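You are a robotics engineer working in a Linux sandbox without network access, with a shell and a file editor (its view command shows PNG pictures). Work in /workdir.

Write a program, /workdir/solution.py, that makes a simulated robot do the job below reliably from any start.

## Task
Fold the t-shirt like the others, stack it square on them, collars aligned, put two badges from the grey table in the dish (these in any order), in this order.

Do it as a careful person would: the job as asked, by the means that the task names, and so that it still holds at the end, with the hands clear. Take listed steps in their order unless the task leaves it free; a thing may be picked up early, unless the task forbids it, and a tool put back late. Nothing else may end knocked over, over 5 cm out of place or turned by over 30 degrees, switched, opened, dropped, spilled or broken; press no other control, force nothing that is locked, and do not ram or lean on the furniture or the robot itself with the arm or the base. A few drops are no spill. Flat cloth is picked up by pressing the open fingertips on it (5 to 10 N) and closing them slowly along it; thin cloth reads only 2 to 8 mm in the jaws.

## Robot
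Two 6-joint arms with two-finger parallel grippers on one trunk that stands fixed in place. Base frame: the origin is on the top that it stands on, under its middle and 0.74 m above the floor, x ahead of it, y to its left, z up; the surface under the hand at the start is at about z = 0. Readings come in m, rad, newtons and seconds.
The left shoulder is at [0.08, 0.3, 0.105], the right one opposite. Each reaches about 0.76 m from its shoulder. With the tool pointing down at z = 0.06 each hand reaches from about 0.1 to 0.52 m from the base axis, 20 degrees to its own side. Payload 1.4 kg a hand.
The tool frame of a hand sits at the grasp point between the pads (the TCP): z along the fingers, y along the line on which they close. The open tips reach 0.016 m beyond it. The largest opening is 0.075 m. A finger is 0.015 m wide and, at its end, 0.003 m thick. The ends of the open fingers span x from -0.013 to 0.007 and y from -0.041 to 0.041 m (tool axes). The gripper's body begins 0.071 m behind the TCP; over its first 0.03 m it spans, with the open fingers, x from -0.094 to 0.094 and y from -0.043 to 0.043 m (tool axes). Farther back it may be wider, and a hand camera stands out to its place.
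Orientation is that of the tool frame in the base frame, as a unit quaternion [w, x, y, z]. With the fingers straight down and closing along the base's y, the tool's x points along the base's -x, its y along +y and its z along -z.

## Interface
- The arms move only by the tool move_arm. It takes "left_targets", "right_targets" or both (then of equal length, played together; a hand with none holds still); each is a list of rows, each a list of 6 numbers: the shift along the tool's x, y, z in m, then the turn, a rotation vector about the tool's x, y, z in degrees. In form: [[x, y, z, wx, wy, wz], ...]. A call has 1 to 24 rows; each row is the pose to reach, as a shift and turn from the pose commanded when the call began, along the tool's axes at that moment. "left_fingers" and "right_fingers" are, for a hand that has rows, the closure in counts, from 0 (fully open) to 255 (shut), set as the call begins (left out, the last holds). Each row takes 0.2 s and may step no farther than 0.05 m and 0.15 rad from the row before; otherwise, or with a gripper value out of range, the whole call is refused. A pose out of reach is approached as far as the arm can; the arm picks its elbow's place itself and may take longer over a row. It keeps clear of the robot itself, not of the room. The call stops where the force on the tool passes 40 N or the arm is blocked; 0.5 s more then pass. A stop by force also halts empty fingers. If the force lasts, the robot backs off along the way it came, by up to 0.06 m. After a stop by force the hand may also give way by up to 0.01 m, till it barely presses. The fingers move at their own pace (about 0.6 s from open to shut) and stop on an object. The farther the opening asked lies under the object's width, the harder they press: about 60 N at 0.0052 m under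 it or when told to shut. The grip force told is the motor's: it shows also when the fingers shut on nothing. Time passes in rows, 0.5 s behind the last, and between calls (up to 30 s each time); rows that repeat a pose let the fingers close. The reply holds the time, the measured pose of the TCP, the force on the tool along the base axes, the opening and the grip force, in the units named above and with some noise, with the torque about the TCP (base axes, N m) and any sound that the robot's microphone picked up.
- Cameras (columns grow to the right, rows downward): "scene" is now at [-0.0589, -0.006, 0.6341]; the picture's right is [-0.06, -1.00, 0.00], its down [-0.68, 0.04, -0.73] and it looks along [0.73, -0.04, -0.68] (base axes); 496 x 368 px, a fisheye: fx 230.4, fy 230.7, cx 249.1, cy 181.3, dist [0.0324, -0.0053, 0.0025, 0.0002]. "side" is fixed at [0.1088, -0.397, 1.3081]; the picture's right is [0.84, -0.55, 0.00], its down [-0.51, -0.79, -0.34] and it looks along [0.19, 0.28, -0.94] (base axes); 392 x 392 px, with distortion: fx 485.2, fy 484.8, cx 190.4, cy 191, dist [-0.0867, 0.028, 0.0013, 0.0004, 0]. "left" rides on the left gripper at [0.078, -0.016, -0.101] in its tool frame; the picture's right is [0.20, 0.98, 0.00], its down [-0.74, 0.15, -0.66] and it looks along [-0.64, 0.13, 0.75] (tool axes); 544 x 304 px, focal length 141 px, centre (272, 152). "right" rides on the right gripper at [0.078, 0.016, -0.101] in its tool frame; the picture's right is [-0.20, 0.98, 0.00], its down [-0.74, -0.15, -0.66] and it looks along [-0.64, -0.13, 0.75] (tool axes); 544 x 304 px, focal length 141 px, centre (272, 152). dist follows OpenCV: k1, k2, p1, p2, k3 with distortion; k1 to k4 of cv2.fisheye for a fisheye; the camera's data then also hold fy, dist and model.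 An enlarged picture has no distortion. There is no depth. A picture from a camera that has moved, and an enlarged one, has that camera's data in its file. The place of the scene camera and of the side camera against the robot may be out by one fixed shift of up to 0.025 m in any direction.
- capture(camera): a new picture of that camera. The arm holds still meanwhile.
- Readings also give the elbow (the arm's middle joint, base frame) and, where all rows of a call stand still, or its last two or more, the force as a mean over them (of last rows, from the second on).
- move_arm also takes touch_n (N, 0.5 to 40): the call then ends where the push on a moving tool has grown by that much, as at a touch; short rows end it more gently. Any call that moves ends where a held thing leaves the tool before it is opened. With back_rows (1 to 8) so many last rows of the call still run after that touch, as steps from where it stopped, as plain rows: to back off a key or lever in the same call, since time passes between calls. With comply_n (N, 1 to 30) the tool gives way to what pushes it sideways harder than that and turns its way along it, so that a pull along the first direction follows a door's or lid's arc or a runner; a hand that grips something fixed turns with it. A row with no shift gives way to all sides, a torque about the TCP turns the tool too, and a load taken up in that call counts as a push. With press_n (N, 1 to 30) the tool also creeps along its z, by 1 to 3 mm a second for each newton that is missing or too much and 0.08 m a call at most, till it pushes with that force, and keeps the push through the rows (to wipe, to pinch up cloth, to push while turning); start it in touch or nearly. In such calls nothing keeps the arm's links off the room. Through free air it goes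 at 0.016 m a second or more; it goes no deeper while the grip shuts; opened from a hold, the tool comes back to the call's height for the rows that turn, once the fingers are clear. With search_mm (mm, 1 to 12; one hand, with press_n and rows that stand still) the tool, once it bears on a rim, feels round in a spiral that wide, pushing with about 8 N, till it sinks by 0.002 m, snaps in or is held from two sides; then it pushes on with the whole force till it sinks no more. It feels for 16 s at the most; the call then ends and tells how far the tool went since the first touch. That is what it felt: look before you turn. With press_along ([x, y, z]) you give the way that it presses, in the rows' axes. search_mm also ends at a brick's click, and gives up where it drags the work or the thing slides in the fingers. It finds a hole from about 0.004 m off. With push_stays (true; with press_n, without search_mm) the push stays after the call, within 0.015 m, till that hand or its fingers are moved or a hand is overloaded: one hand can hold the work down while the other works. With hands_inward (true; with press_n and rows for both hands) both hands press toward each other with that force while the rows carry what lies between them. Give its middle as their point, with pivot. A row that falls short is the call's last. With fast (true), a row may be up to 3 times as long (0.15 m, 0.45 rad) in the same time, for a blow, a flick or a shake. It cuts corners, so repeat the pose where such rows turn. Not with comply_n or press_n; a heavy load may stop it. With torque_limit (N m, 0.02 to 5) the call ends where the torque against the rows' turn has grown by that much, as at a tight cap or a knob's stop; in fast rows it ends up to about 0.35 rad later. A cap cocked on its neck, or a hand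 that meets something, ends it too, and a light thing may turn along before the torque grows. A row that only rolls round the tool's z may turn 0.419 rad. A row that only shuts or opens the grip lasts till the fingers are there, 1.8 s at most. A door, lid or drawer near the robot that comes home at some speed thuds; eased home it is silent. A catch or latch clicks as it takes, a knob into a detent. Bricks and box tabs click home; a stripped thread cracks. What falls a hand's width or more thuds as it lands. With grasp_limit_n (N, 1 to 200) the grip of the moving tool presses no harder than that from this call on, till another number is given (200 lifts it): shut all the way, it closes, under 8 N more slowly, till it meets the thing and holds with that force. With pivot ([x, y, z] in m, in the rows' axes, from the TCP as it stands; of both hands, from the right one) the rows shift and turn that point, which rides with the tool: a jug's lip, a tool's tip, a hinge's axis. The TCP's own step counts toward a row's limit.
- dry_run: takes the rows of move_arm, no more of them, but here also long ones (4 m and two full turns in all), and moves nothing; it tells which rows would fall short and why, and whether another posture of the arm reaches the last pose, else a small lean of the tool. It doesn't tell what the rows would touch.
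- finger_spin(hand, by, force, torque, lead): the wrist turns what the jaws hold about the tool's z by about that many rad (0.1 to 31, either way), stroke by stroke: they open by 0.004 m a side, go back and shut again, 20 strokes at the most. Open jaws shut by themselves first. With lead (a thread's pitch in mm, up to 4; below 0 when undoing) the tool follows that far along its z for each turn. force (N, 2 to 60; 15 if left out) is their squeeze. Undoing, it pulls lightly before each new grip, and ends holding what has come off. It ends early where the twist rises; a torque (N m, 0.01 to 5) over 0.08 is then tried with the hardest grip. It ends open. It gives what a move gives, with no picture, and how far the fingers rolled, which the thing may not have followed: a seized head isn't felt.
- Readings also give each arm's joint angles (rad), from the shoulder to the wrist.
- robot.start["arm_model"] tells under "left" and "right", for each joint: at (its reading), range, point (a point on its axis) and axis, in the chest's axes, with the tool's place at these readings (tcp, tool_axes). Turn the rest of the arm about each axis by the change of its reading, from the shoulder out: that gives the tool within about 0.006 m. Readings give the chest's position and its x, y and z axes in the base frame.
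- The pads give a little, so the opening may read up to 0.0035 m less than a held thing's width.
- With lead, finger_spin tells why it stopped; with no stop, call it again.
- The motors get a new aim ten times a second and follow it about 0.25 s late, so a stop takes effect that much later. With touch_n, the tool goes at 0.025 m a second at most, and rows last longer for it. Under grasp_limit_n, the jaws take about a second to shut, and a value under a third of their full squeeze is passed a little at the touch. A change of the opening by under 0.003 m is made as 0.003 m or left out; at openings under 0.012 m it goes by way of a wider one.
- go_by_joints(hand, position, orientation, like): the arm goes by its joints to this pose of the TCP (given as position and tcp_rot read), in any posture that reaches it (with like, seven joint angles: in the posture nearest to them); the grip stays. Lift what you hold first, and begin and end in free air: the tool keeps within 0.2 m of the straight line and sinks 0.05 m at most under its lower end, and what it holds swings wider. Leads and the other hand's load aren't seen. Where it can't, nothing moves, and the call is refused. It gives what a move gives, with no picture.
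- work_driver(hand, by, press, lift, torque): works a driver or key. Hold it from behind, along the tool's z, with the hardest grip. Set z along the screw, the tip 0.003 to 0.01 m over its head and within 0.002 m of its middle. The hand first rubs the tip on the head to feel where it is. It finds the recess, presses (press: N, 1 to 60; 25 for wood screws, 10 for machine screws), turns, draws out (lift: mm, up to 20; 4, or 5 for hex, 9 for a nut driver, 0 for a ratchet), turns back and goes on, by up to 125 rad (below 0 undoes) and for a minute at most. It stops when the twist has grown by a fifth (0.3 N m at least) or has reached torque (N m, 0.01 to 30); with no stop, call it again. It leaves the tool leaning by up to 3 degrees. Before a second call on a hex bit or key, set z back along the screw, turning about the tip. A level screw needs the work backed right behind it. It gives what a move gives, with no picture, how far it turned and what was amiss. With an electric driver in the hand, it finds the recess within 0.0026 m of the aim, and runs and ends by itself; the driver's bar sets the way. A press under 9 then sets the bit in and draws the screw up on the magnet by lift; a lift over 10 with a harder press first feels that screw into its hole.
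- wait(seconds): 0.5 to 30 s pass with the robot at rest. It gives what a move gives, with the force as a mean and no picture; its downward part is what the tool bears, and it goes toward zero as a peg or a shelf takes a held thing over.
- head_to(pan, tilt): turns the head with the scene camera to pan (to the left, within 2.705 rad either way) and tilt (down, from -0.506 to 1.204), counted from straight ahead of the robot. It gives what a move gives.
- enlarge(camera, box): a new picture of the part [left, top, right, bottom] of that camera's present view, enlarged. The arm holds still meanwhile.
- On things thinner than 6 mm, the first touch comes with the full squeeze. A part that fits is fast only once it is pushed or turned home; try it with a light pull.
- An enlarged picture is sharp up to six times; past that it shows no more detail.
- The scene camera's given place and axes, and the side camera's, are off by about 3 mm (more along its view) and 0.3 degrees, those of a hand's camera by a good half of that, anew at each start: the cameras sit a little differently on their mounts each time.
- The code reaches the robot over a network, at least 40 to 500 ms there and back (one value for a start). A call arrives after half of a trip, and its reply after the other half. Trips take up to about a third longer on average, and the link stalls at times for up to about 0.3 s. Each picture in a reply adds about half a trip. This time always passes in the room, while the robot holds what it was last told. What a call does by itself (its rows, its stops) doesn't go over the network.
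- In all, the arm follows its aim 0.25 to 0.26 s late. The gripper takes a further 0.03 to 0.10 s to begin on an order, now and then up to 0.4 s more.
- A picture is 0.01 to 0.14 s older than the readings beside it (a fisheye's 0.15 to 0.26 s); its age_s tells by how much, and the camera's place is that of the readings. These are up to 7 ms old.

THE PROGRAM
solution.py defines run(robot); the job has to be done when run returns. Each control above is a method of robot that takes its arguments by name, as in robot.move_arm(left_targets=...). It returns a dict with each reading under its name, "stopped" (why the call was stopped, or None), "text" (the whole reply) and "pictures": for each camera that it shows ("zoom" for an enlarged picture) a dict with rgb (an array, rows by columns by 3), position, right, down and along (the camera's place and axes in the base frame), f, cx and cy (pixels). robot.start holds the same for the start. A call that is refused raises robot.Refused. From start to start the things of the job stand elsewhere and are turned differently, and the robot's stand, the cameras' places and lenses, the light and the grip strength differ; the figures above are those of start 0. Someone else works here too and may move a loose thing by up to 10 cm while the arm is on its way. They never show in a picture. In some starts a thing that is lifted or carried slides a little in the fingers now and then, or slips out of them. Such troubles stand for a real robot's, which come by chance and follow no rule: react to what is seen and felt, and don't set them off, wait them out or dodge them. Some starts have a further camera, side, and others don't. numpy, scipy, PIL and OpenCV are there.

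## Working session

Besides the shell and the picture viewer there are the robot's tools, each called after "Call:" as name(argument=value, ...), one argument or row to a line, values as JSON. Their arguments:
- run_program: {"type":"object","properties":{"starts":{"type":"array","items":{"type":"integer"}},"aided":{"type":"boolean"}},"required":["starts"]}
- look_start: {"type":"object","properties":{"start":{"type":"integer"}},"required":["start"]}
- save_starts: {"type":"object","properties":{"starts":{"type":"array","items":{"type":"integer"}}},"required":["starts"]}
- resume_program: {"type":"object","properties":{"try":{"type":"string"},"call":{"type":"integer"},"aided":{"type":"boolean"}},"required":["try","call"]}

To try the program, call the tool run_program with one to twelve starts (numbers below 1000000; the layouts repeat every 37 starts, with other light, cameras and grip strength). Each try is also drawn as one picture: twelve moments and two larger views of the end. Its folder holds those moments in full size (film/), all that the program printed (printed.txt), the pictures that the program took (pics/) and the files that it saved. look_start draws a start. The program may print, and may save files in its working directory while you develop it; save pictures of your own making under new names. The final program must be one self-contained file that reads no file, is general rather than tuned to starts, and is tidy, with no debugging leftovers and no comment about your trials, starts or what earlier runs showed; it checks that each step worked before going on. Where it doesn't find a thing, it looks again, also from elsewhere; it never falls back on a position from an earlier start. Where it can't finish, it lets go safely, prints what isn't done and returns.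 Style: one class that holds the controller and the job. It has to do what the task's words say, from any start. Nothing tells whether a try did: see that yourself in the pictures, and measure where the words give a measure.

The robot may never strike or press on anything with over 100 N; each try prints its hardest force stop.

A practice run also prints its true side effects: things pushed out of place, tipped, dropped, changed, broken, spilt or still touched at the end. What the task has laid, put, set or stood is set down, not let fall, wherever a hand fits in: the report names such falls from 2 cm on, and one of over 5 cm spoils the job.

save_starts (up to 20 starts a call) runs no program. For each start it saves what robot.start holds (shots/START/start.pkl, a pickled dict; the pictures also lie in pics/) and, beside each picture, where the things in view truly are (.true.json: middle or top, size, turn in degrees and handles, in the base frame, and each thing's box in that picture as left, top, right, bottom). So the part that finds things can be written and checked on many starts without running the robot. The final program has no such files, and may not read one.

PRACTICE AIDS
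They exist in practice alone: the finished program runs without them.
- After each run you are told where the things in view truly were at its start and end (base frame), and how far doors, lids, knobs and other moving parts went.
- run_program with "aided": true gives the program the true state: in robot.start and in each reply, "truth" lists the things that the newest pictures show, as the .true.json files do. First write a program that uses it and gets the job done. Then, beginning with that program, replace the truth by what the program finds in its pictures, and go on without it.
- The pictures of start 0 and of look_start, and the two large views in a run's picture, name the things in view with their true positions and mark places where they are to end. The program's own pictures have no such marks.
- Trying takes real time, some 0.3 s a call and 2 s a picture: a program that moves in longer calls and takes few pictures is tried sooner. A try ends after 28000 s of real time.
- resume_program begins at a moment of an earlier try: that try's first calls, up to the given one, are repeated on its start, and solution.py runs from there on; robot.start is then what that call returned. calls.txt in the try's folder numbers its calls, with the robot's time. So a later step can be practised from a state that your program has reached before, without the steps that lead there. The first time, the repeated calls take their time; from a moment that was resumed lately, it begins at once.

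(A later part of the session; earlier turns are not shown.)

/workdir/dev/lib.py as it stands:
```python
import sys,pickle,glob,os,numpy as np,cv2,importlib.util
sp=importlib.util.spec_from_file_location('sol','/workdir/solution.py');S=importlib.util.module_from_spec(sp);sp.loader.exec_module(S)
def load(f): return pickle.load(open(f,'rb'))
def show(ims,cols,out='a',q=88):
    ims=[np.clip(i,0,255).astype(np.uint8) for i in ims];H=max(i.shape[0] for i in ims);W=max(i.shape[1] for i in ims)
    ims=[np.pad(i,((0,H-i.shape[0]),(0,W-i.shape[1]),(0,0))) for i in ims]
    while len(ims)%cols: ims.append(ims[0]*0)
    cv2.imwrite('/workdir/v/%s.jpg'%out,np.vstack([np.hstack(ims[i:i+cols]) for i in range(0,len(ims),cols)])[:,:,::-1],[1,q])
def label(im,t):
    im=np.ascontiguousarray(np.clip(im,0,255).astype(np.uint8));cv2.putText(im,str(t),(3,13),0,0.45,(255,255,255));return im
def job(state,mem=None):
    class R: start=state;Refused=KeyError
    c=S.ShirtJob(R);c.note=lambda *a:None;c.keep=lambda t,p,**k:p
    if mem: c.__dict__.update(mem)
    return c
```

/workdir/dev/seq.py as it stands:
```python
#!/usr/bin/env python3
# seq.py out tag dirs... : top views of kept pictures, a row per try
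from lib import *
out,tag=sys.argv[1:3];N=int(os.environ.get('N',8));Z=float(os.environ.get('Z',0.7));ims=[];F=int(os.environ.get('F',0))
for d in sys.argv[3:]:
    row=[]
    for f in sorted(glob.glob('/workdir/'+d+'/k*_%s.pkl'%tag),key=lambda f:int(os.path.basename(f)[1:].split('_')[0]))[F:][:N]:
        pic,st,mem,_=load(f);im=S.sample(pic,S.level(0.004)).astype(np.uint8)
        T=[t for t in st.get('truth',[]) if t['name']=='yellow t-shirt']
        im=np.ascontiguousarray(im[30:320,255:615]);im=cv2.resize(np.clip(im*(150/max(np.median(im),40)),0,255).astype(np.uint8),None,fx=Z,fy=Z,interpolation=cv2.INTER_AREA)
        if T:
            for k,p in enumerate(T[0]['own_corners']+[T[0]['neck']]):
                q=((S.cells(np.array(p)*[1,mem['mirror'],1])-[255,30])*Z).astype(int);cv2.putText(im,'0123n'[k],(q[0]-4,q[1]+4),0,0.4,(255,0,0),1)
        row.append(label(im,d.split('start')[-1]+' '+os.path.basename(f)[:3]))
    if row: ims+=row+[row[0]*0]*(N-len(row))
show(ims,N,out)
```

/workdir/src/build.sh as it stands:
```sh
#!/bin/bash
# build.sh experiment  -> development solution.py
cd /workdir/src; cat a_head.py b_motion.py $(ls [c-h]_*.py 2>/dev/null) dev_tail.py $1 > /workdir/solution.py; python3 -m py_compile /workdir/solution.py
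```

View /workdir/v/a.jpg

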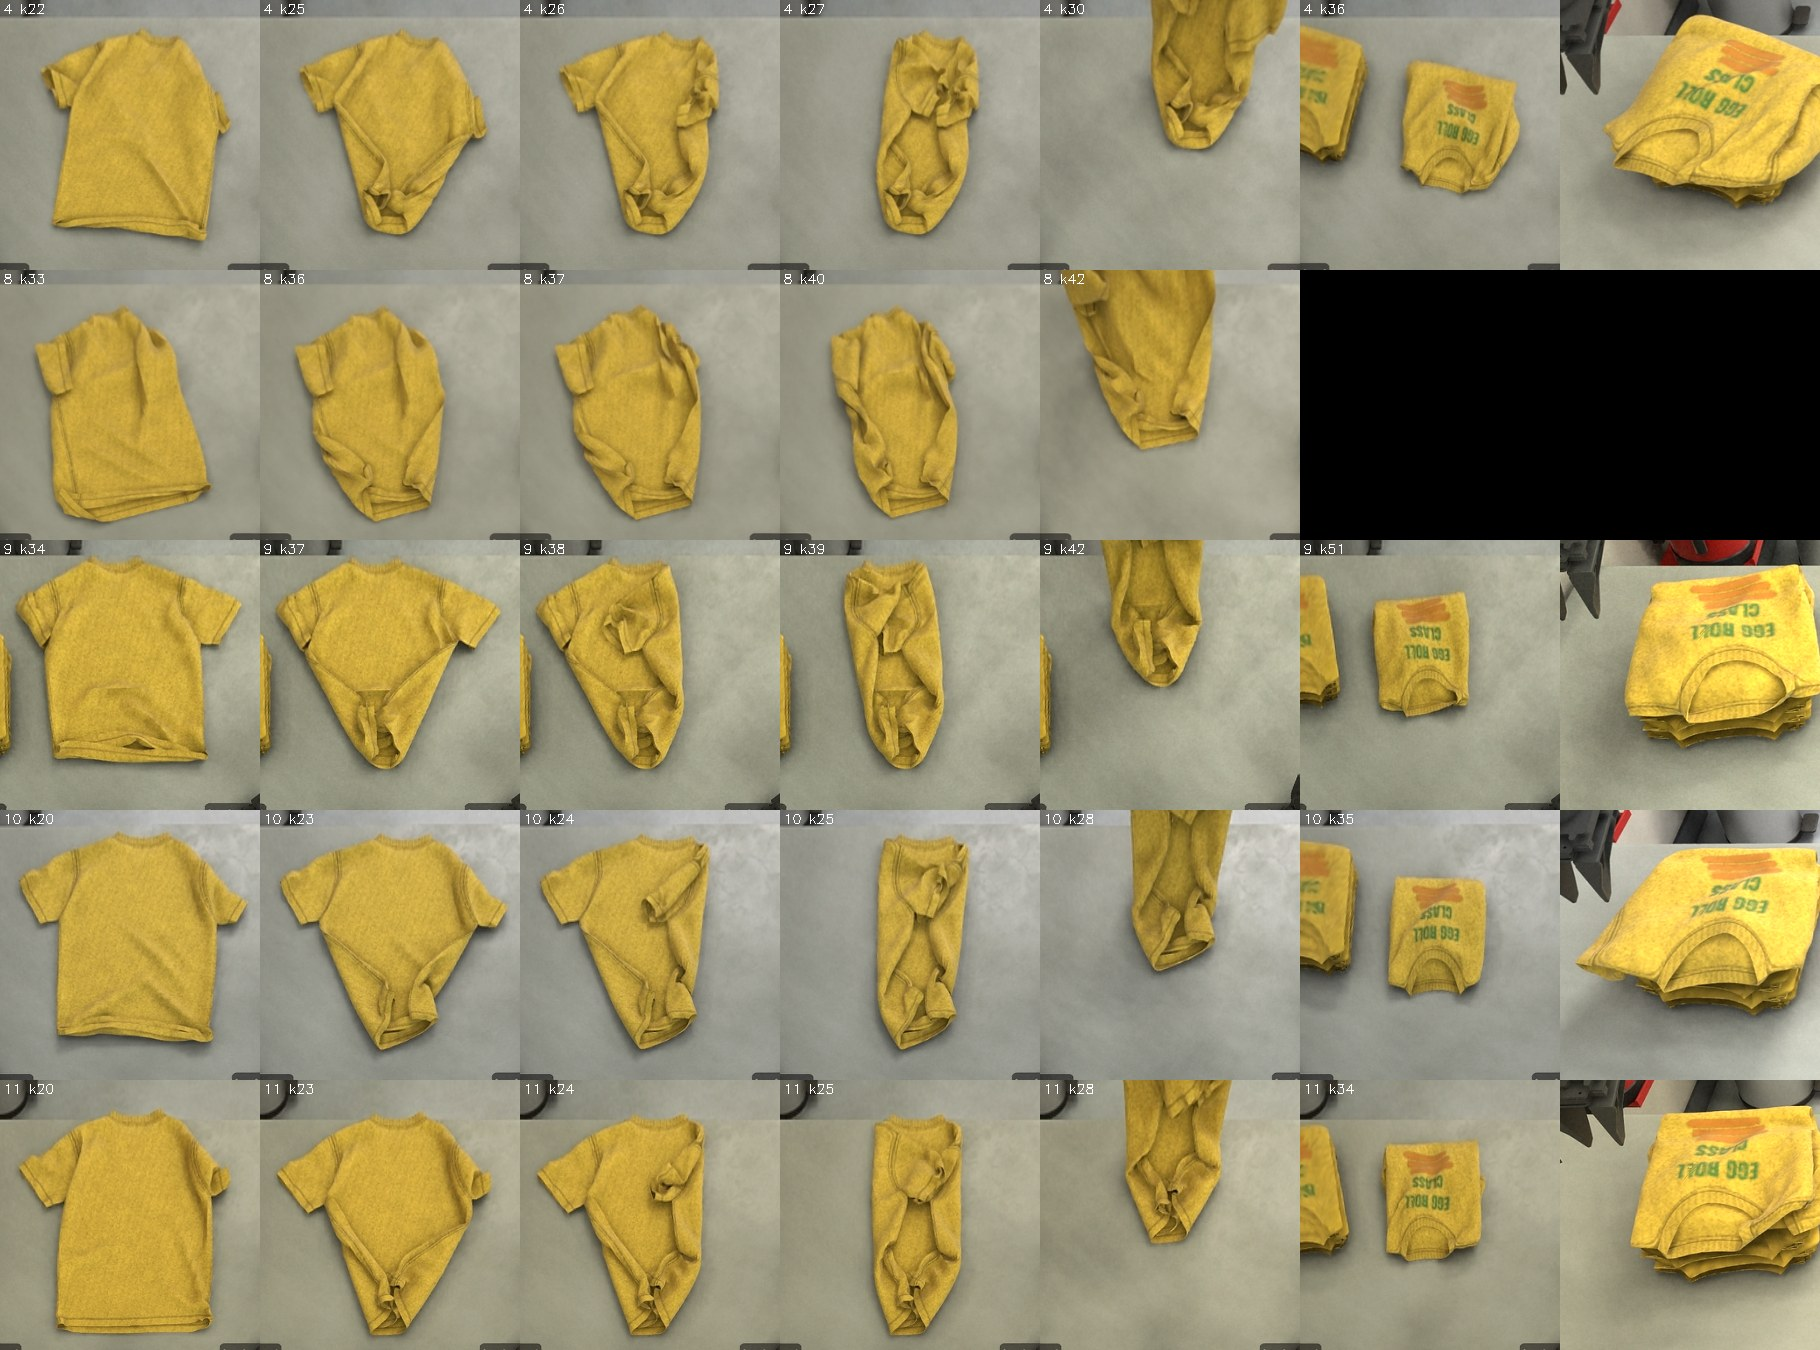

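View /workdir/v/b.jpg

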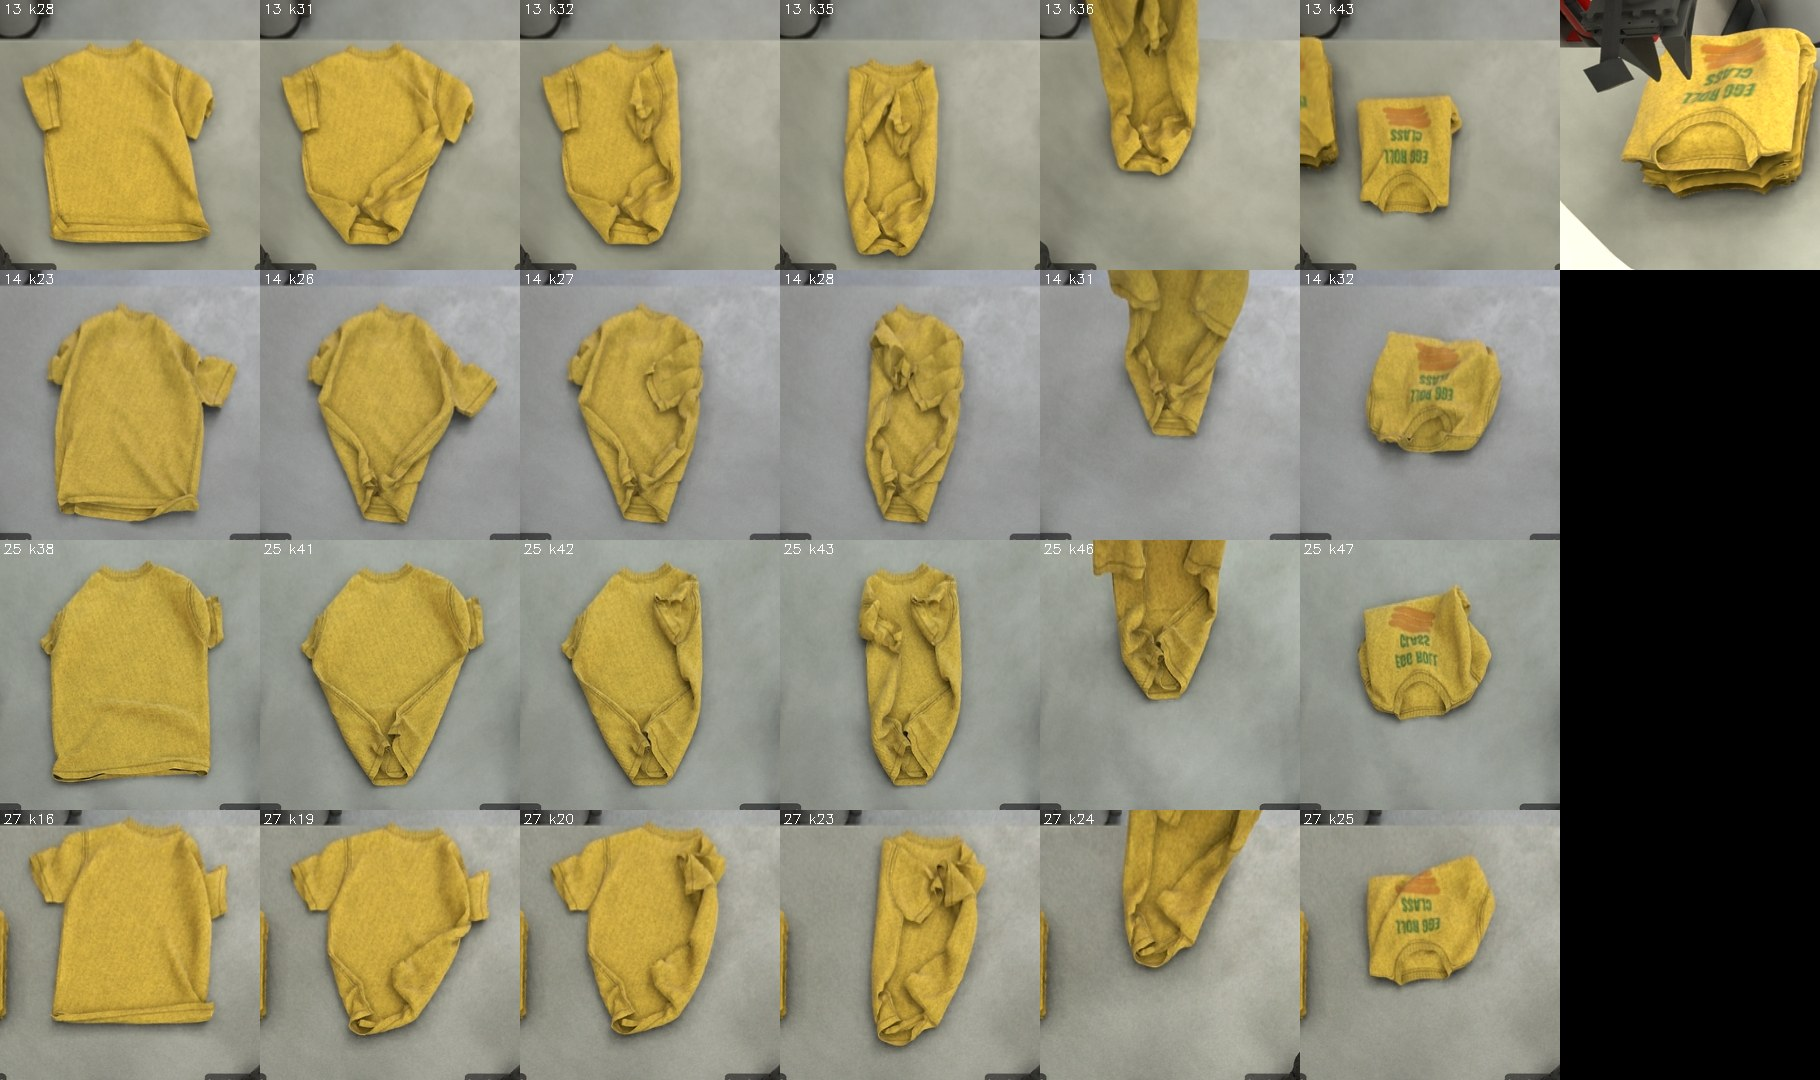

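```bash
cd /workdir/dev; cat res.py; cat ../src/xr.py; N=14 Z=0.4 python3 seq.py a shirt runs/052_start{1,29,9,25,8}; grep -E "flat\?|seen 0|trouble" ../runs/052_start29/log.txt ../runs/052_start1/log.txt ../runs/052_start25/log.txt | grep -A1 "flat?" | cut -c9-150; grep -E "things|took|put|survey|stop" ../runs/052_start12/log.txt | cut -c1-220 | head -8
```

```text
#!/usr/bin/env python3
# res.py run start k 'code' : build a solution that goes on from a kept moment
import sys,glob,pickle,subprocess,numpy as np
run,s,k,code=sys.argv[1:5]
mem=pickle.load(open(glob.glob('/workdir/runs/%s_start%s/k%02d_*.pkl'%(run,s,int(k)))[0],'rb'))[2]
mem={a:(b if not isinstance(b,np.generic) else b.item()) for a,b in mem.items() if a not in('overview','rounds','tries')}
open('/workdir/src/xr.py','w').write('from numpy import array\ndef run(robot):\n    c=Dev(robot);c.__dict__.update(%r);c.rounds=11;c.tries=1;c.scene()\n    try:\n%s\n    except RuntimeError as e: c.note("failed",e)\n'%(mem,'\n'.join('        '+l for l in code.split('\n'))))
subprocess.run(['/workdir/src/build.sh','xr.py'])
from numpy import array
def run(robot):
    c=Dev(robot);c.__dict__.update({'mirror': 1, 'camera_shift': array([-1.04880397e-02, -2.87202471e-05, -1.44989146e-02]), 'table_far': 0.5479999999999998, 'table_left': 0.4359999999999996, 'table_right': -0.7580000000000015, 'middle': -0.05, 'pile': array([0.2672192 , 0.23523256, 0.02082644]), 'pile_home': None, 'dish_home': None, 'dish_yaw': 0.42932684065034277, 'cloth_middle': array([ 0.34830149, -0.04048764]), 'stacked': False});c.rounds=11;c.tries=1;c.scene()
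    try:
        c.pull_strip(); c.fold_in_half(); c.look_at_package(); c.fetch_pile(); c.note('stacking',c.calls); c.attempt(c.stack,tries=1); c.side(); c.return_pile(); c.side()
    except RuntimeError as e: c.note("failed",e)
052_start29/log.txt:[  182|  872|136] flat? [0.151, -0.055, 0.064] 0.021 0.993 0.0
052_start29/log.txt:[  182|  872|136] seen 0.111 0.0 0.0 0.04399999976158142

052_start29/log.txt:[  263| 1293|187] flat? [0.15, -0.064, 0.034] 0.031 1.0 0.0
052_start29/log.txt:[  263| 1293|187] seen 0.119 0.006 0.003 0.04899999871850014

052_start29/log.txt:[  334| 1631|240] flat? [0.145, -0.052, 0.023] 0.036 1.0 0.0
052_start29/log.txt:[  334| 1631|240] seen 0.125 0.006 0.003 0.04800000041723251

052_start1/log.txt:[  449| 2058|253] flat? [0.128, 0.063, -0.122] -0.008 1.0 0.0
052_start1/log.txt:[  449| 2058|253] seen 0.144 0.006 0.003 0.03700000047683716

052_start25/log.txt:[  205|  882|115] flat? [-0.042, -0.008, -0.095] 0.155 0.91 0.0
052_start25/log.txt:[  205|  882|115] seen 0.059 0.0 0.0 0.07900000363588333

052_start25/log.txt:[  308| 1453|171] flat? [0.146, -0.026, 0.071] -0.004 1.0 0.0
052_start25/log.txt:[  308| 1453|171] seen 0.139 0.006 0.003 0.03999999910593033

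052_start25/log.txt:[  440| 1964|239] flat? [0.148, -0.025, 0.03] 0.002 1.0 0.0
052_start25/log.txt:[  440| 1964|239] seen 0.125 0.0 0.0 0.017000000923871994
[   11|   16| 12] survey [-0.005, 0.006, -0.016] 0.596 0.486 -0.708 [0.312, 0.255, 0.274] 1.0
[   48|   67| 33] things [0.078, -0.558, 0.977] [[0.44, -0.645, 3.489], [0.521, -0.24, 1.135]] 0.0 [('d', 0.079, -0.559, 0.015, 0.93), ('b', 0.528, -0.241, 0.008, 0.24), ('b', 0.442, -0.646, 0.008, 0.3)]
[   58|   78| 40] took r p[0.483, -0.25, 0.024] f[-0.2, 0.2, 0.5] gap0.0000
[   63|   85| 44] things [0.08, -0.558, 0.942] [[0.44, -0.645, 0.377]] 0.0 [('d', 0.079, -0.559, 0.015, 0.93), ('b', 0.523, -0.233, 0.008, -0.17), ('b', 0.442, -0.646, 0.008, 0.3)]
[   66|   89| 46] things [0.08, -0.558, 0.942] [[0.44, -0.644, 0.403]] 0.0 [('d', 0.079, -0.559, 0.015, 0.93), ('b', 0.523, -0.233, 0.008, -0.17), ('b', 0.442, -0.646, 0.008, 0.3)]
[   69|   92| 48] things [0.079, -0.557, 0.921] [[0.44, -0.644, 3.53]] 0.0 [('b', 0.523, -0.233, 0.008, -0.17), ('b', 0.442, -0.646, 0.008, 0.3)]
[   74|   99| 50] things [0.079, -0.557, 0.921] [[0.439, -0.644, 0.419]] 0.0 [('d', 0.079, -0.559, 0.015, 0.93), ('b', 0.523, -0.233, 0.008, -0.17), ('b', 0.442, -0.646, 0.008, 0.3)]
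[   91|  139| 61] things [0.078, -0.558, 0.977] [[0.439, -0.644, 0.42]] 0.0 [('d', 0.079, -0.559, 0.015, 0.93), ('b', 0.523, -0.233, 0.008, -0.17), ('b', 0.442, -0.646, 0.008, 0.3)]
```

View /workdir/v/a.jpg

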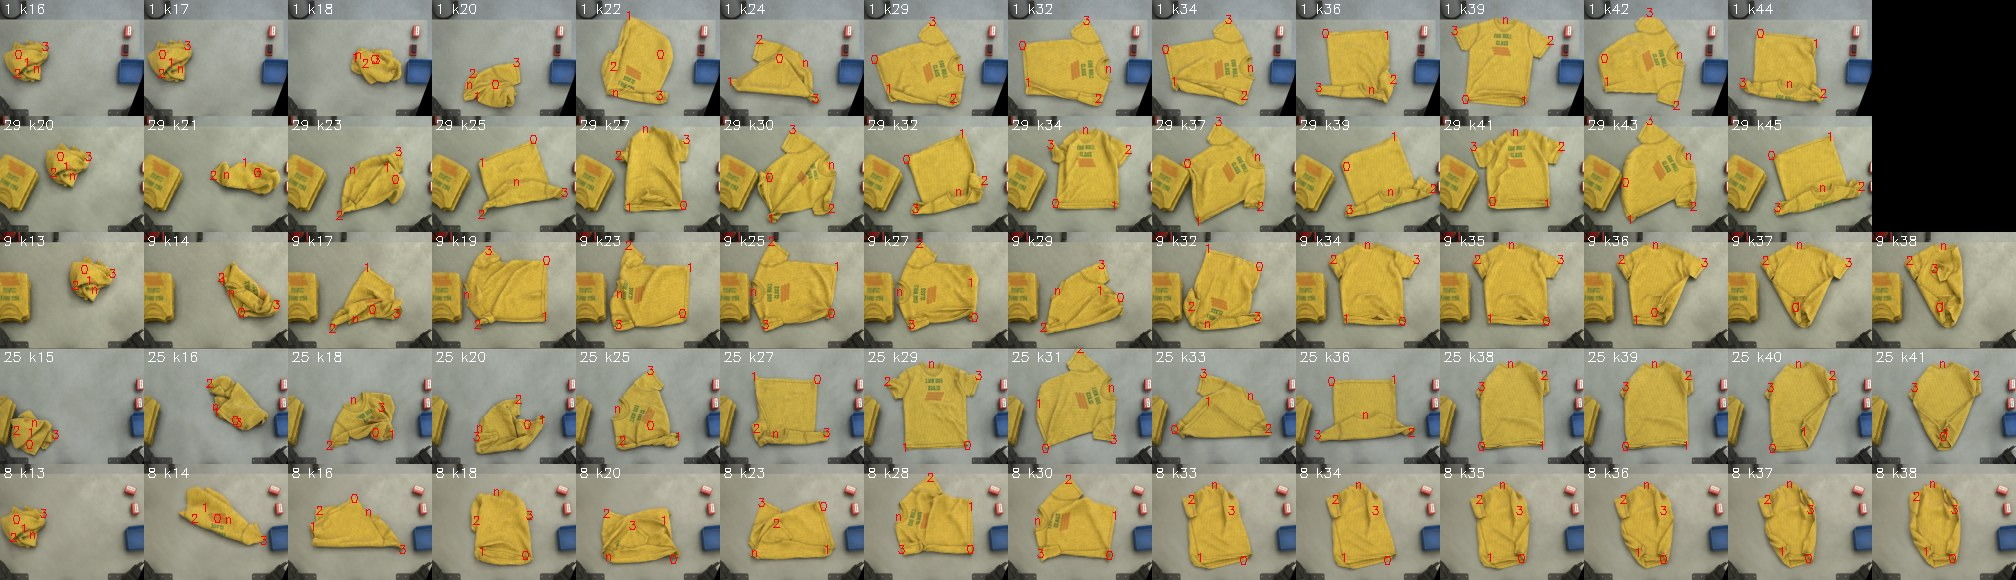

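```bash
cd /workdir/src; wc -l *.py; cat a_head.py
```

```text
  355 a_head.py
  302 b_motion.py
  115 c_vision.py
  169 d_things.py
   35 dev_tail.py
  139 e_pile.py
   84 f_cloth.py
  274 g_unfold.py
  223 h_fold.py
    8 x1.py
   18 x2.py
    5 x3.py
    3 x4.py
   14 x5.py
   19 x_survey.py
    6 xr.py
 1769 total
"""Fold a t-shirt, stack it on the pile of folded ones and put two badges in the dish.

All planning is done in a frame in which the pile lies on the robot's left; where it lies on
the right, readings, pictures and commands are mirrored on their way in and out.
"""
import contextlib
import itertools

import cv2
import numpy as np
from scipy import ndimage, optimize
from scipy.spatial.transform import Rotation

HANDS = ("left", "right")
OTHER = {"left": "right", "right": "left"}
SIDE = {"left": 1.0, "right": -1.0}
X, Y, Z = np.eye(3)
DOWN = np.diag([-1.0, 1.0, -1.0])

# The arms: joint ranges without the fixed joint, and the fingers' widest opening.
JOINT_LOW = np.array([-2.5, -1.536, 0.035, -1.536, 0.035, -2.059])
JOINT_HIGH = np.array([2.5, 2.059, 3.054, 1.536, 3.107, 2.059])
FULL_OPENING = 0.075
# Balls (x, y, z in the tool's axes, radius) round the half-open fingers, the camera, the gripper and the wrist.
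HAND_BULK = np.array([[0, 0.02, 0, 0.015], [0, -0.02, 0, 0.015], [0, 0.022, -0.04, 0.02], [0, -0.022, -0.04, 0.02],
                      [0.078, 0, -0.101, 0.03], [-0.05, 0, -0.09, 0.044], [-0.044, 0, -0.1665, 0.04],
                      [-0.044, 0, -0.24, 0.085], [-0.08, 0.029, -0.085, 0.016], [-0.08, -0.029, -0.085, 0.016]])
ROW_TIME = 0.2

# Pictures are redrawn as maps of the table on this grid of x (rows) and y (columns).
CELL = 0.002
MAP_X = np.arange(0.70, -0.12, -CELL)
MAP_Y = np.arange(0.85, -0.85, -CELL)
GRID = np.stack(np.meshgrid(MAP_X, MAP_Y, indexing="ij"), -1)
HEAD_TILT = 0.85
PLATE_HOLES = (0.06, 0.229)    # middle of the four bolt holes at the inner end of an arm's foot plate

# Length, width and height of the rigid things.
TABLE_LENGTH = 1.195
PILE = (0.206, 0.173, 0.062)
DISH = (0.13, 0.11, 0.03)
BADGE = (0.054, 0.034, 0.016)

# Where the hands wait (radius, azimuth, height, pitch), to leave other parts of the table in view.
FRONT, ASIDE, ACROSS = (0.28, 0.12, 0.18, 0.2), (0.28, 0.9, 0.18, 0.2), (0.48, -1.0, 0.17, 0.7)
BEHIND = (0.28, 1.5, 0.18, 0.2)
WORK_WIDTH = 0.58               # of the strip of table that unfolding the shirt takes
PILE_MARGIN = 0.011             # by how much the pile's bulk passes the outline that it shows
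PACKAGE_HEIGHT = 0.018          # of the folded shirt
TIPS = 0.024                    # height of the TCP when the open fingertips are about to touch

# The flat shirt's outline: from the hem's middle toward the collar, and across.
HALF_SHIRT = np.array([[0, 0.157], [0.235, 0.157], [0.238, 0.19], [0.322, 0.25], [0.42, 0.046]])
SHIRT = np.r_[HALF_SHIRT, [[0.408, 0]], HALF_SHIRT[::-1] * [1, -1]]
HEM_SPAN = 0.28                 # between the hands when they hold the hem taut

# The pile is slid in strokes that are planned over a lattice of poses (x, y, yaw).
STROKE_STEP = 0.02
LATTICE_SHAPE, LATTICE_ORIGIN, LATTICE_PITCH = (34, 47, 48), (-0.04, -0.08, 0.0), (0.02, 0.02, np.pi / 24)
LATTICE = np.indices(LATTICE_SHAPE).reshape(3, -1).T * LATTICE_PITCH + LATTICE_ORIGIN
#CONSTANTS


def unit(vector):
    vector = np.asarray(vector, float)
    return vector / max(np.linalg.norm(vector), 1e-9)


def wrap(angle):
    return (angle + np.pi) % (2 * np.pi) - np.pi


def about(axis, angle):
    """Rotation matrix (or matrices) about an axis."""
    cross, angle = np.cross(np.eye(3), unit(axis)), np.asarray(angle)[..., None, None]
    return np.eye(3) + np.sin(angle) * cross + (1 - np.cos(angle)) * (cross @ cross)


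def heading(angle):
    return np.array([np.cos(angle), np.sin(angle), 0.0])


def bearing(vector):
    return np.arctan2(vector[1], vector[0])


def at_height(point, z):
    return np.array([point[0], point[1], z], float)


def distance(a, b):
    """Distance between two points, seen from above."""
    return float(np.hypot(a[0] - b[0], a[1] - b[1]))


def compose(pose, step):
    """Poses (x, y, yaw) reached by steps that are told in the poses' own frames."""
    cos, sin = np.cos(pose[..., 2]), np.sin(pose[..., 2])
    return np.stack([pose[..., 0] + cos * step[..., 0] - sin * step[..., 1],
                     pose[..., 1] + sin * step[..., 0] + cos * step[..., 1], pose[..., 2] + step[..., 2]], -1)


def lattice_cells(poses):
    return (poses - LATTICE_ORIGIN) / LATTICE_PITCH


def lattice_index(poses):
    """Which of the lattice's poses lie nearest."""
    nearest = np.moveaxis(np.round(lattice_cells(poses)).astype(int), -1, 0)
    return np.ravel_multi_index(nearest, LATTICE_SHAPE, mode=("clip", "clip", "wrap"))


def bulk(point, rotation):
    """The middles of the balls round a hand."""
    return point[..., None, :] + HAND_BULK[:, :3] @ np.swapaxes(rotation, -1, -2)


def project(picture, points):
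    """Pixel coordinates of points in a pinhole or fisheye picture."""
    rays = np.asarray(points, float) - picture["position"]
    x, y, z = (rays @ picture[axis] for axis in ("right", "down", "along"))
    if picture.get("model") == "fisheye":
        radius = np.maximum(np.hypot(x, y), 1e-9)
        angle = np.arctan2(radius, z)
        scale = angle * np.polyval([*picture["dist"][3::-1], 1.0], angle ** 2) / radius
    else:
        scale = 1 / np.maximum(z, 1e-3)
    return np.stack([x * scale * picture["f"] + picture["cx"],
                     y * scale * picture.get("fy", picture["f"]) + picture["cy"]], -1)


def sample(picture, points):
    """The picture's colours at a grid of points; black where it does not show them."""
    pixels = project(picture, points).astype(np.float32) - 0.5
    return cv2.remap(picture["rgb"], pixels[..., 0], pixels[..., 1], cv2.INTER_LINEAR).astype(np.float32)


def level(z):
    """The map's grid as points at this height."""
    return np.dstack([GRID, np.full(GRID.shape[:2], z)])


def cells(points):
    """Map coordinates (column, row) of points."""
    points = np.asarray(points, float)
    return np.stack([MAP_Y[0] - points[..., 1], MAP_X[0] - points[..., 0]], -1) / CELL


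def filled(points):
    """Map mask of the convex hull of points."""
    mask = np.zeros(GRID.shape[:2], np.uint8)
    cv2.fillConvexPoly(mask, cv2.convexHull(np.round(cells(points)).astype(np.int32)), 1)
    return mask > 0


def disc(radius):
    size = 2 * int(round(radius / CELL)) + 1
    return cv2.getStructuringElement(cv2.MORPH_ELLIPSE, (size, size))


def morph(mask, operation, radius):
    return cv2.morphologyEx(mask.astype(np.uint8), operation, disc(radius)) > 0


def blobs(mask):
    """The connected parts of a mask, largest first."""
    count, labels, stats, _ = cv2.connectedComponentsWithStats(mask.astype(np.uint8))
    return [labels == 1 + k for k in np.argsort(-stats[1:, cv2.CC_STAT_AREA])[:min(count - 1, 12)]]


def rectangle(centre, yaw, length, width):
    """Corners of a level rectangle whose length lies along the yaw."""
    along, across = heading(yaw) * length / 2, heading(yaw + np.pi / 2) * width / 2
    return at_height(centre, 0) + np.array([along + across, along - across, -along - across, across - along])


def colours(picture, points):
    """Masks of cloth, its print, red and blue at a grid of points, judged against the table's grey."""
    rgb = sample(picture, points)
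    plain = (rgb.min(-1) > 0.7 * rgb.max(-1)) & (rgb.min(-1) > 45)
    grey = np.median(rgb[plain], axis=0) if plain.sum() > 100 else np.full(3, 120.0)
    red, green, blue = np.moveaxis((rgb + 4) / (grey + 4), -1, 0)
    cloth = (blue < 0.6 * green) & (green > 0.2)
    hue = green / red / (np.median((green / red)[cloth]) if cloth.any() else 1)
    inner = morph(morph(cloth, cv2.MORPH_CLOSE, 0.006), cv2.MORPH_ERODE, 0.006)
    lit = red > 0.6 * (np.median(red[cloth]) if cloth.any() else 1)
    stripes, letters = inner & lit & (hue < 0.89), inner & (hue > 1.1) & (blue < 0.85 * green)
    return {"cloth": cloth, "stripes": stripes, "letters": letters, "print": stripes | letters,
            "red": (red > 1.22 * green) & (red > 1.22 * blue) & (blue > 0.75 * green) & (red > 0.5),
            "blue": (blue > 1.4 * red) & (blue > 1.15 * green) & (blue > 0.2)}


def united(views):
    return {name: np.any([view[name] for view in views], axis=0) for name in views[0]}


def solid(mask, radius):
    """The mask with its specks taken out and its cracks and holes filled."""
    return morph(ndimage.binary_fill_holes(morph(mask, cv2.MORPH_CLOSE, radius)), cv2.MORPH_OPEN, 0.004)


def signed_depth(mask):
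    """How far each cell lies inside the mask; negative outside it."""
    inside = mask.astype(np.uint8)
    return CELL * (cv2.distanceTransform(inside, cv2.DIST_L2, 5) - cv2.distanceTransform(1 - inside, cv2.DIST_L2, 5))


def area(mask):
    return mask.sum() * CELL ** 2


def seen_on_table(camera, points):
    """Where raised points appear on a map of the table."""
    return camera + (points - camera) * camera[2] / (camera[2] - points[..., 2:])


def box_shadow(camera, pose, size, margin=0.0):
    """Map mask of what a box at (x, y, yaw) covers, seen from the camera."""
    corners = rectangle(pose, pose[2], size[0] + 2 * margin, size[1] + 2 * margin)
    return filled(np.r_[corners, seen_on_table(camera, corners + size[2] * Z)])


def fit_box(mask, camera, size, seeds):
    """The (x, y, yaw) at which a box's outline follows the mask's best, and the share that does."""
    depth = signed_depth(mask)
    shares = np.linspace(0.14, 0.86, 10)[:, None]
    rounding = 0.009 * (size[2] > DISH[2])

    def misfit(pose):
        corners = rectangle(pose, pose[2], *size[:2])
        outline = []
        for start, end in zip(corners, np.roll(corners, -1, 0)):
            middle = (start + end) / 2
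            faces_camera = (camera - middle) @ (middle - at_height(pose, 0)) > 0
            edge = start + (end - start) * shares
            outline.append(seen_on_table(camera, edge + (rounding if faces_camera else size[2] - rounding) * Z))
        return ndimage.map_coordinates(depth, cells(np.concatenate(outline)).T[::-1], order=1, mode="nearest")

    fits = [optimize.least_squares(misfit, seed, loss="cauchy", f_scale=0.005, x_scale=[1, 1, 10], max_nfev=25)
            for seed in seeds]
    best = min(fits, key=lambda fit: fit.cost)
    return best.x, float(np.mean(np.abs(best.fun) < 0.004 + 0.02 * size[0]))


def edge_strength(rgb, ignored):
    """For each row of a strip of the map, how strongly a straight edge runs across most of it."""
    smooth = np.log(cv2.blur(rgb, (9, 3)) + 10)
    steps = np.where(ignored[2:-2, :, None], np.nan, smooth[4:] - smooth[:-4])
    steps[:, 0] = 0
    tint = steps[..., 2] - steps[..., 0]
    return np.pad(np.abs(np.nanmedian(steps.mean(-1), axis=1)) + 3 * np.abs(np.nanmedian(tint, axis=1)), 2)


def seeds_at(camera, spot, size):
    """First guesses at the pose of a box whose middle shows at this spot of the map."""
    middle = camera[:2] + (spot - camera[:2]) * (1 - size[2] / 2 / camera[2])
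    return [np.r_[middle, yaw] for yaw in np.arange(4) * np.pi / 4]


def in_frame(pose, points):
    """Points of the table, told in the frame of a pose (x, y, yaw)."""
    return (np.asarray(points)[..., :2] - pose[:2]) @ about(Z, pose[2])[:2, :2]


def on_table(pose, points):
    """Points that are told in the frame of a pose (x, y, yaw), on the table."""
    return np.asarray(points, float) @ about(Z, -pose[2])[:2, :2] + pose[:2]


def box_distance(pose, size, points):
    """How far points lie outside a box at a pose (x, y, yaw), seen from above; negative within it."""
    beside = np.abs(in_frame(pose, points)) - np.divide(size[:2], 2)
    return np.linalg.norm(np.maximum(beside, 0), axis=-1) + np.minimum(beside.max(-1), 0)


def shirt_shape(pose):
    """Map mask of a flat shirt."""
    mask = np.zeros(GRID.shape[:2], np.uint8)
    return cv2.fillPoly(mask, [np.round(cells(on_table(pose, SHIRT))).astype(np.int32)], 1) > 0


def fold_line(along):
    """How far from the shirt's middle its sides are folded: less toward the hem, which is to lie hidden."""
    return np.interp(along, [0.0, 0.3], [0.072, 0.086])


def centre_line(mask, far):
    """Pose (hem's middle, yaw to the collar) of a shirt whose collar lies far, from its sides and its collar.

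    The more of the collar hangs over the table's far edge, the more the sides count.
    """
    points = GRID[mask]
    hem = np.percentile(points[:, 0], 2)
    lower, upper = (points[np.argsort(np.abs(points[:, 0] - hem - along))[:5000]].mean(0) for along in (0.07, 0.17))
    hidden = np.clip((hem + 0.41 - far) / 0.04, 0.1, 1.0)
    doubt = 60 * (hidden * (MAP_Y - upper[1] - 2.3 * (upper[1] - lower[1]))) ** 2
    tops = ndimage.gaussian_filter1d(np.where(mask, GRID[..., 0], 0).max(0), 1.5)
    half = round(HALF_SHIRT[-1, 1] / CELL)
    ends = (np.roll(tops, half) + np.roll(tops, -half)) / 2
    column = np.argmax(ends - 0.5 * ndimage.uniform_filter1d(tops, half) - (tops < tops.max() - 0.05) - doubt)
    collar = np.array([ends[column] if ends[column] < far - 0.005 else max(ends[column], hem + 0.405), MAP_Y[column]])
    yaw = bearing(collar - (lower + upper) / 2)
    return np.r_[collar - HALF_SHIRT[-1, 0] * heading(yaw)[:2], yaw]


def find_hem(mask, held):
    """Pose (middle, yaw into the cloth) and length of a straight edge like the hem; None if none shows.

    The edge along which the cloth was just held is passed over.
    """
    hull = cv2.convexHull(np.float32(GRID[mask]))
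    least, hem = 0.27, None
    for tolerance in 0.008, 0.014, 0.022:
        corners = cv2.approxPolyDP(hull, tolerance, True)[:, 0].astype(float)
        for start, end in zip(corners, np.roll(corners, -1, 0)):
            length = distance(start, end)
            flaw = max(3 * (length - 2 * HALF_SHIRT[0, 1]), 1.5 * (2 * HALF_SHIRT[0, 1] - length)) + (length < 0.19)
            pose = np.r_[(start + end) / 2, bearing(end - start) + np.pi / 2]
            if flaw < least and not (held and all(abs(in_frame(pose, spot)[0]) < 0.06 for spot in held)):
                depth, across = np.moveaxis(in_frame(pose, GRID), -1, 0)
                beyond = np.abs(across) - length / 2
                flaw += np.mean(~mask[(depth > 0.008) & (depth < 0.025) & (beyond < -0.02)])
                flaw += 2 * np.mean(~mask[(depth > 0.02) & (depth < 0.22) & (beyond < -0.025)])
                flaw += np.mean(mask[(depth > 0) & (depth < 0.12) & (beyond > 0.02) & (beyond < 0.06)])
                if flaw < least:
                    least, hem = flaw, (pose, length)
    return hem


def print_pose(masks, within):
    """Pose of the shirt's print: the middle of its letters, and the yaw from these to its stripes."""
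    stripes, letters = (morph(morph(masks[name] & within, cv2.MORPH_CLOSE, 0.006), cv2.MORPH_OPEN, 0.004)
                        for name in ("stripes", "letters"))
    if area(stripes) < 0.0006 or area(letters) < 0.001:
        raise RuntimeError("the shirt's print does not show")
    middle = GRID[letters].mean(0)
    return np.r_[middle, bearing(GRID[stripes].mean(0) - middle)]


def relative(pose, other):
    """Another pose, told in the frame of a pose."""
    return np.r_[in_frame(pose, other), wrap(other[2] - pose[2])]


def corner_near(points, spot, outward, radius=0.08):
    """Of the points round a spot, or else of the nearest, the one that lies farthest in a direction."""
    away = np.linalg.norm(points - spot[:2], axis=1)
    near = points[away < max(radius, away.min() + 0.02)]
    return near[np.argmax(near @ outward[:2])]


def hold_at(points, corner):
    """Where to pinch a corner of cloth: (x, y, direction in which the fingers close)."""
    spot = points[np.linalg.norm(points - corner, axis=1) < 0.036].mean(0)
    return np.r_[spot, bearing(corner - spot) + np.pi / 2]
```

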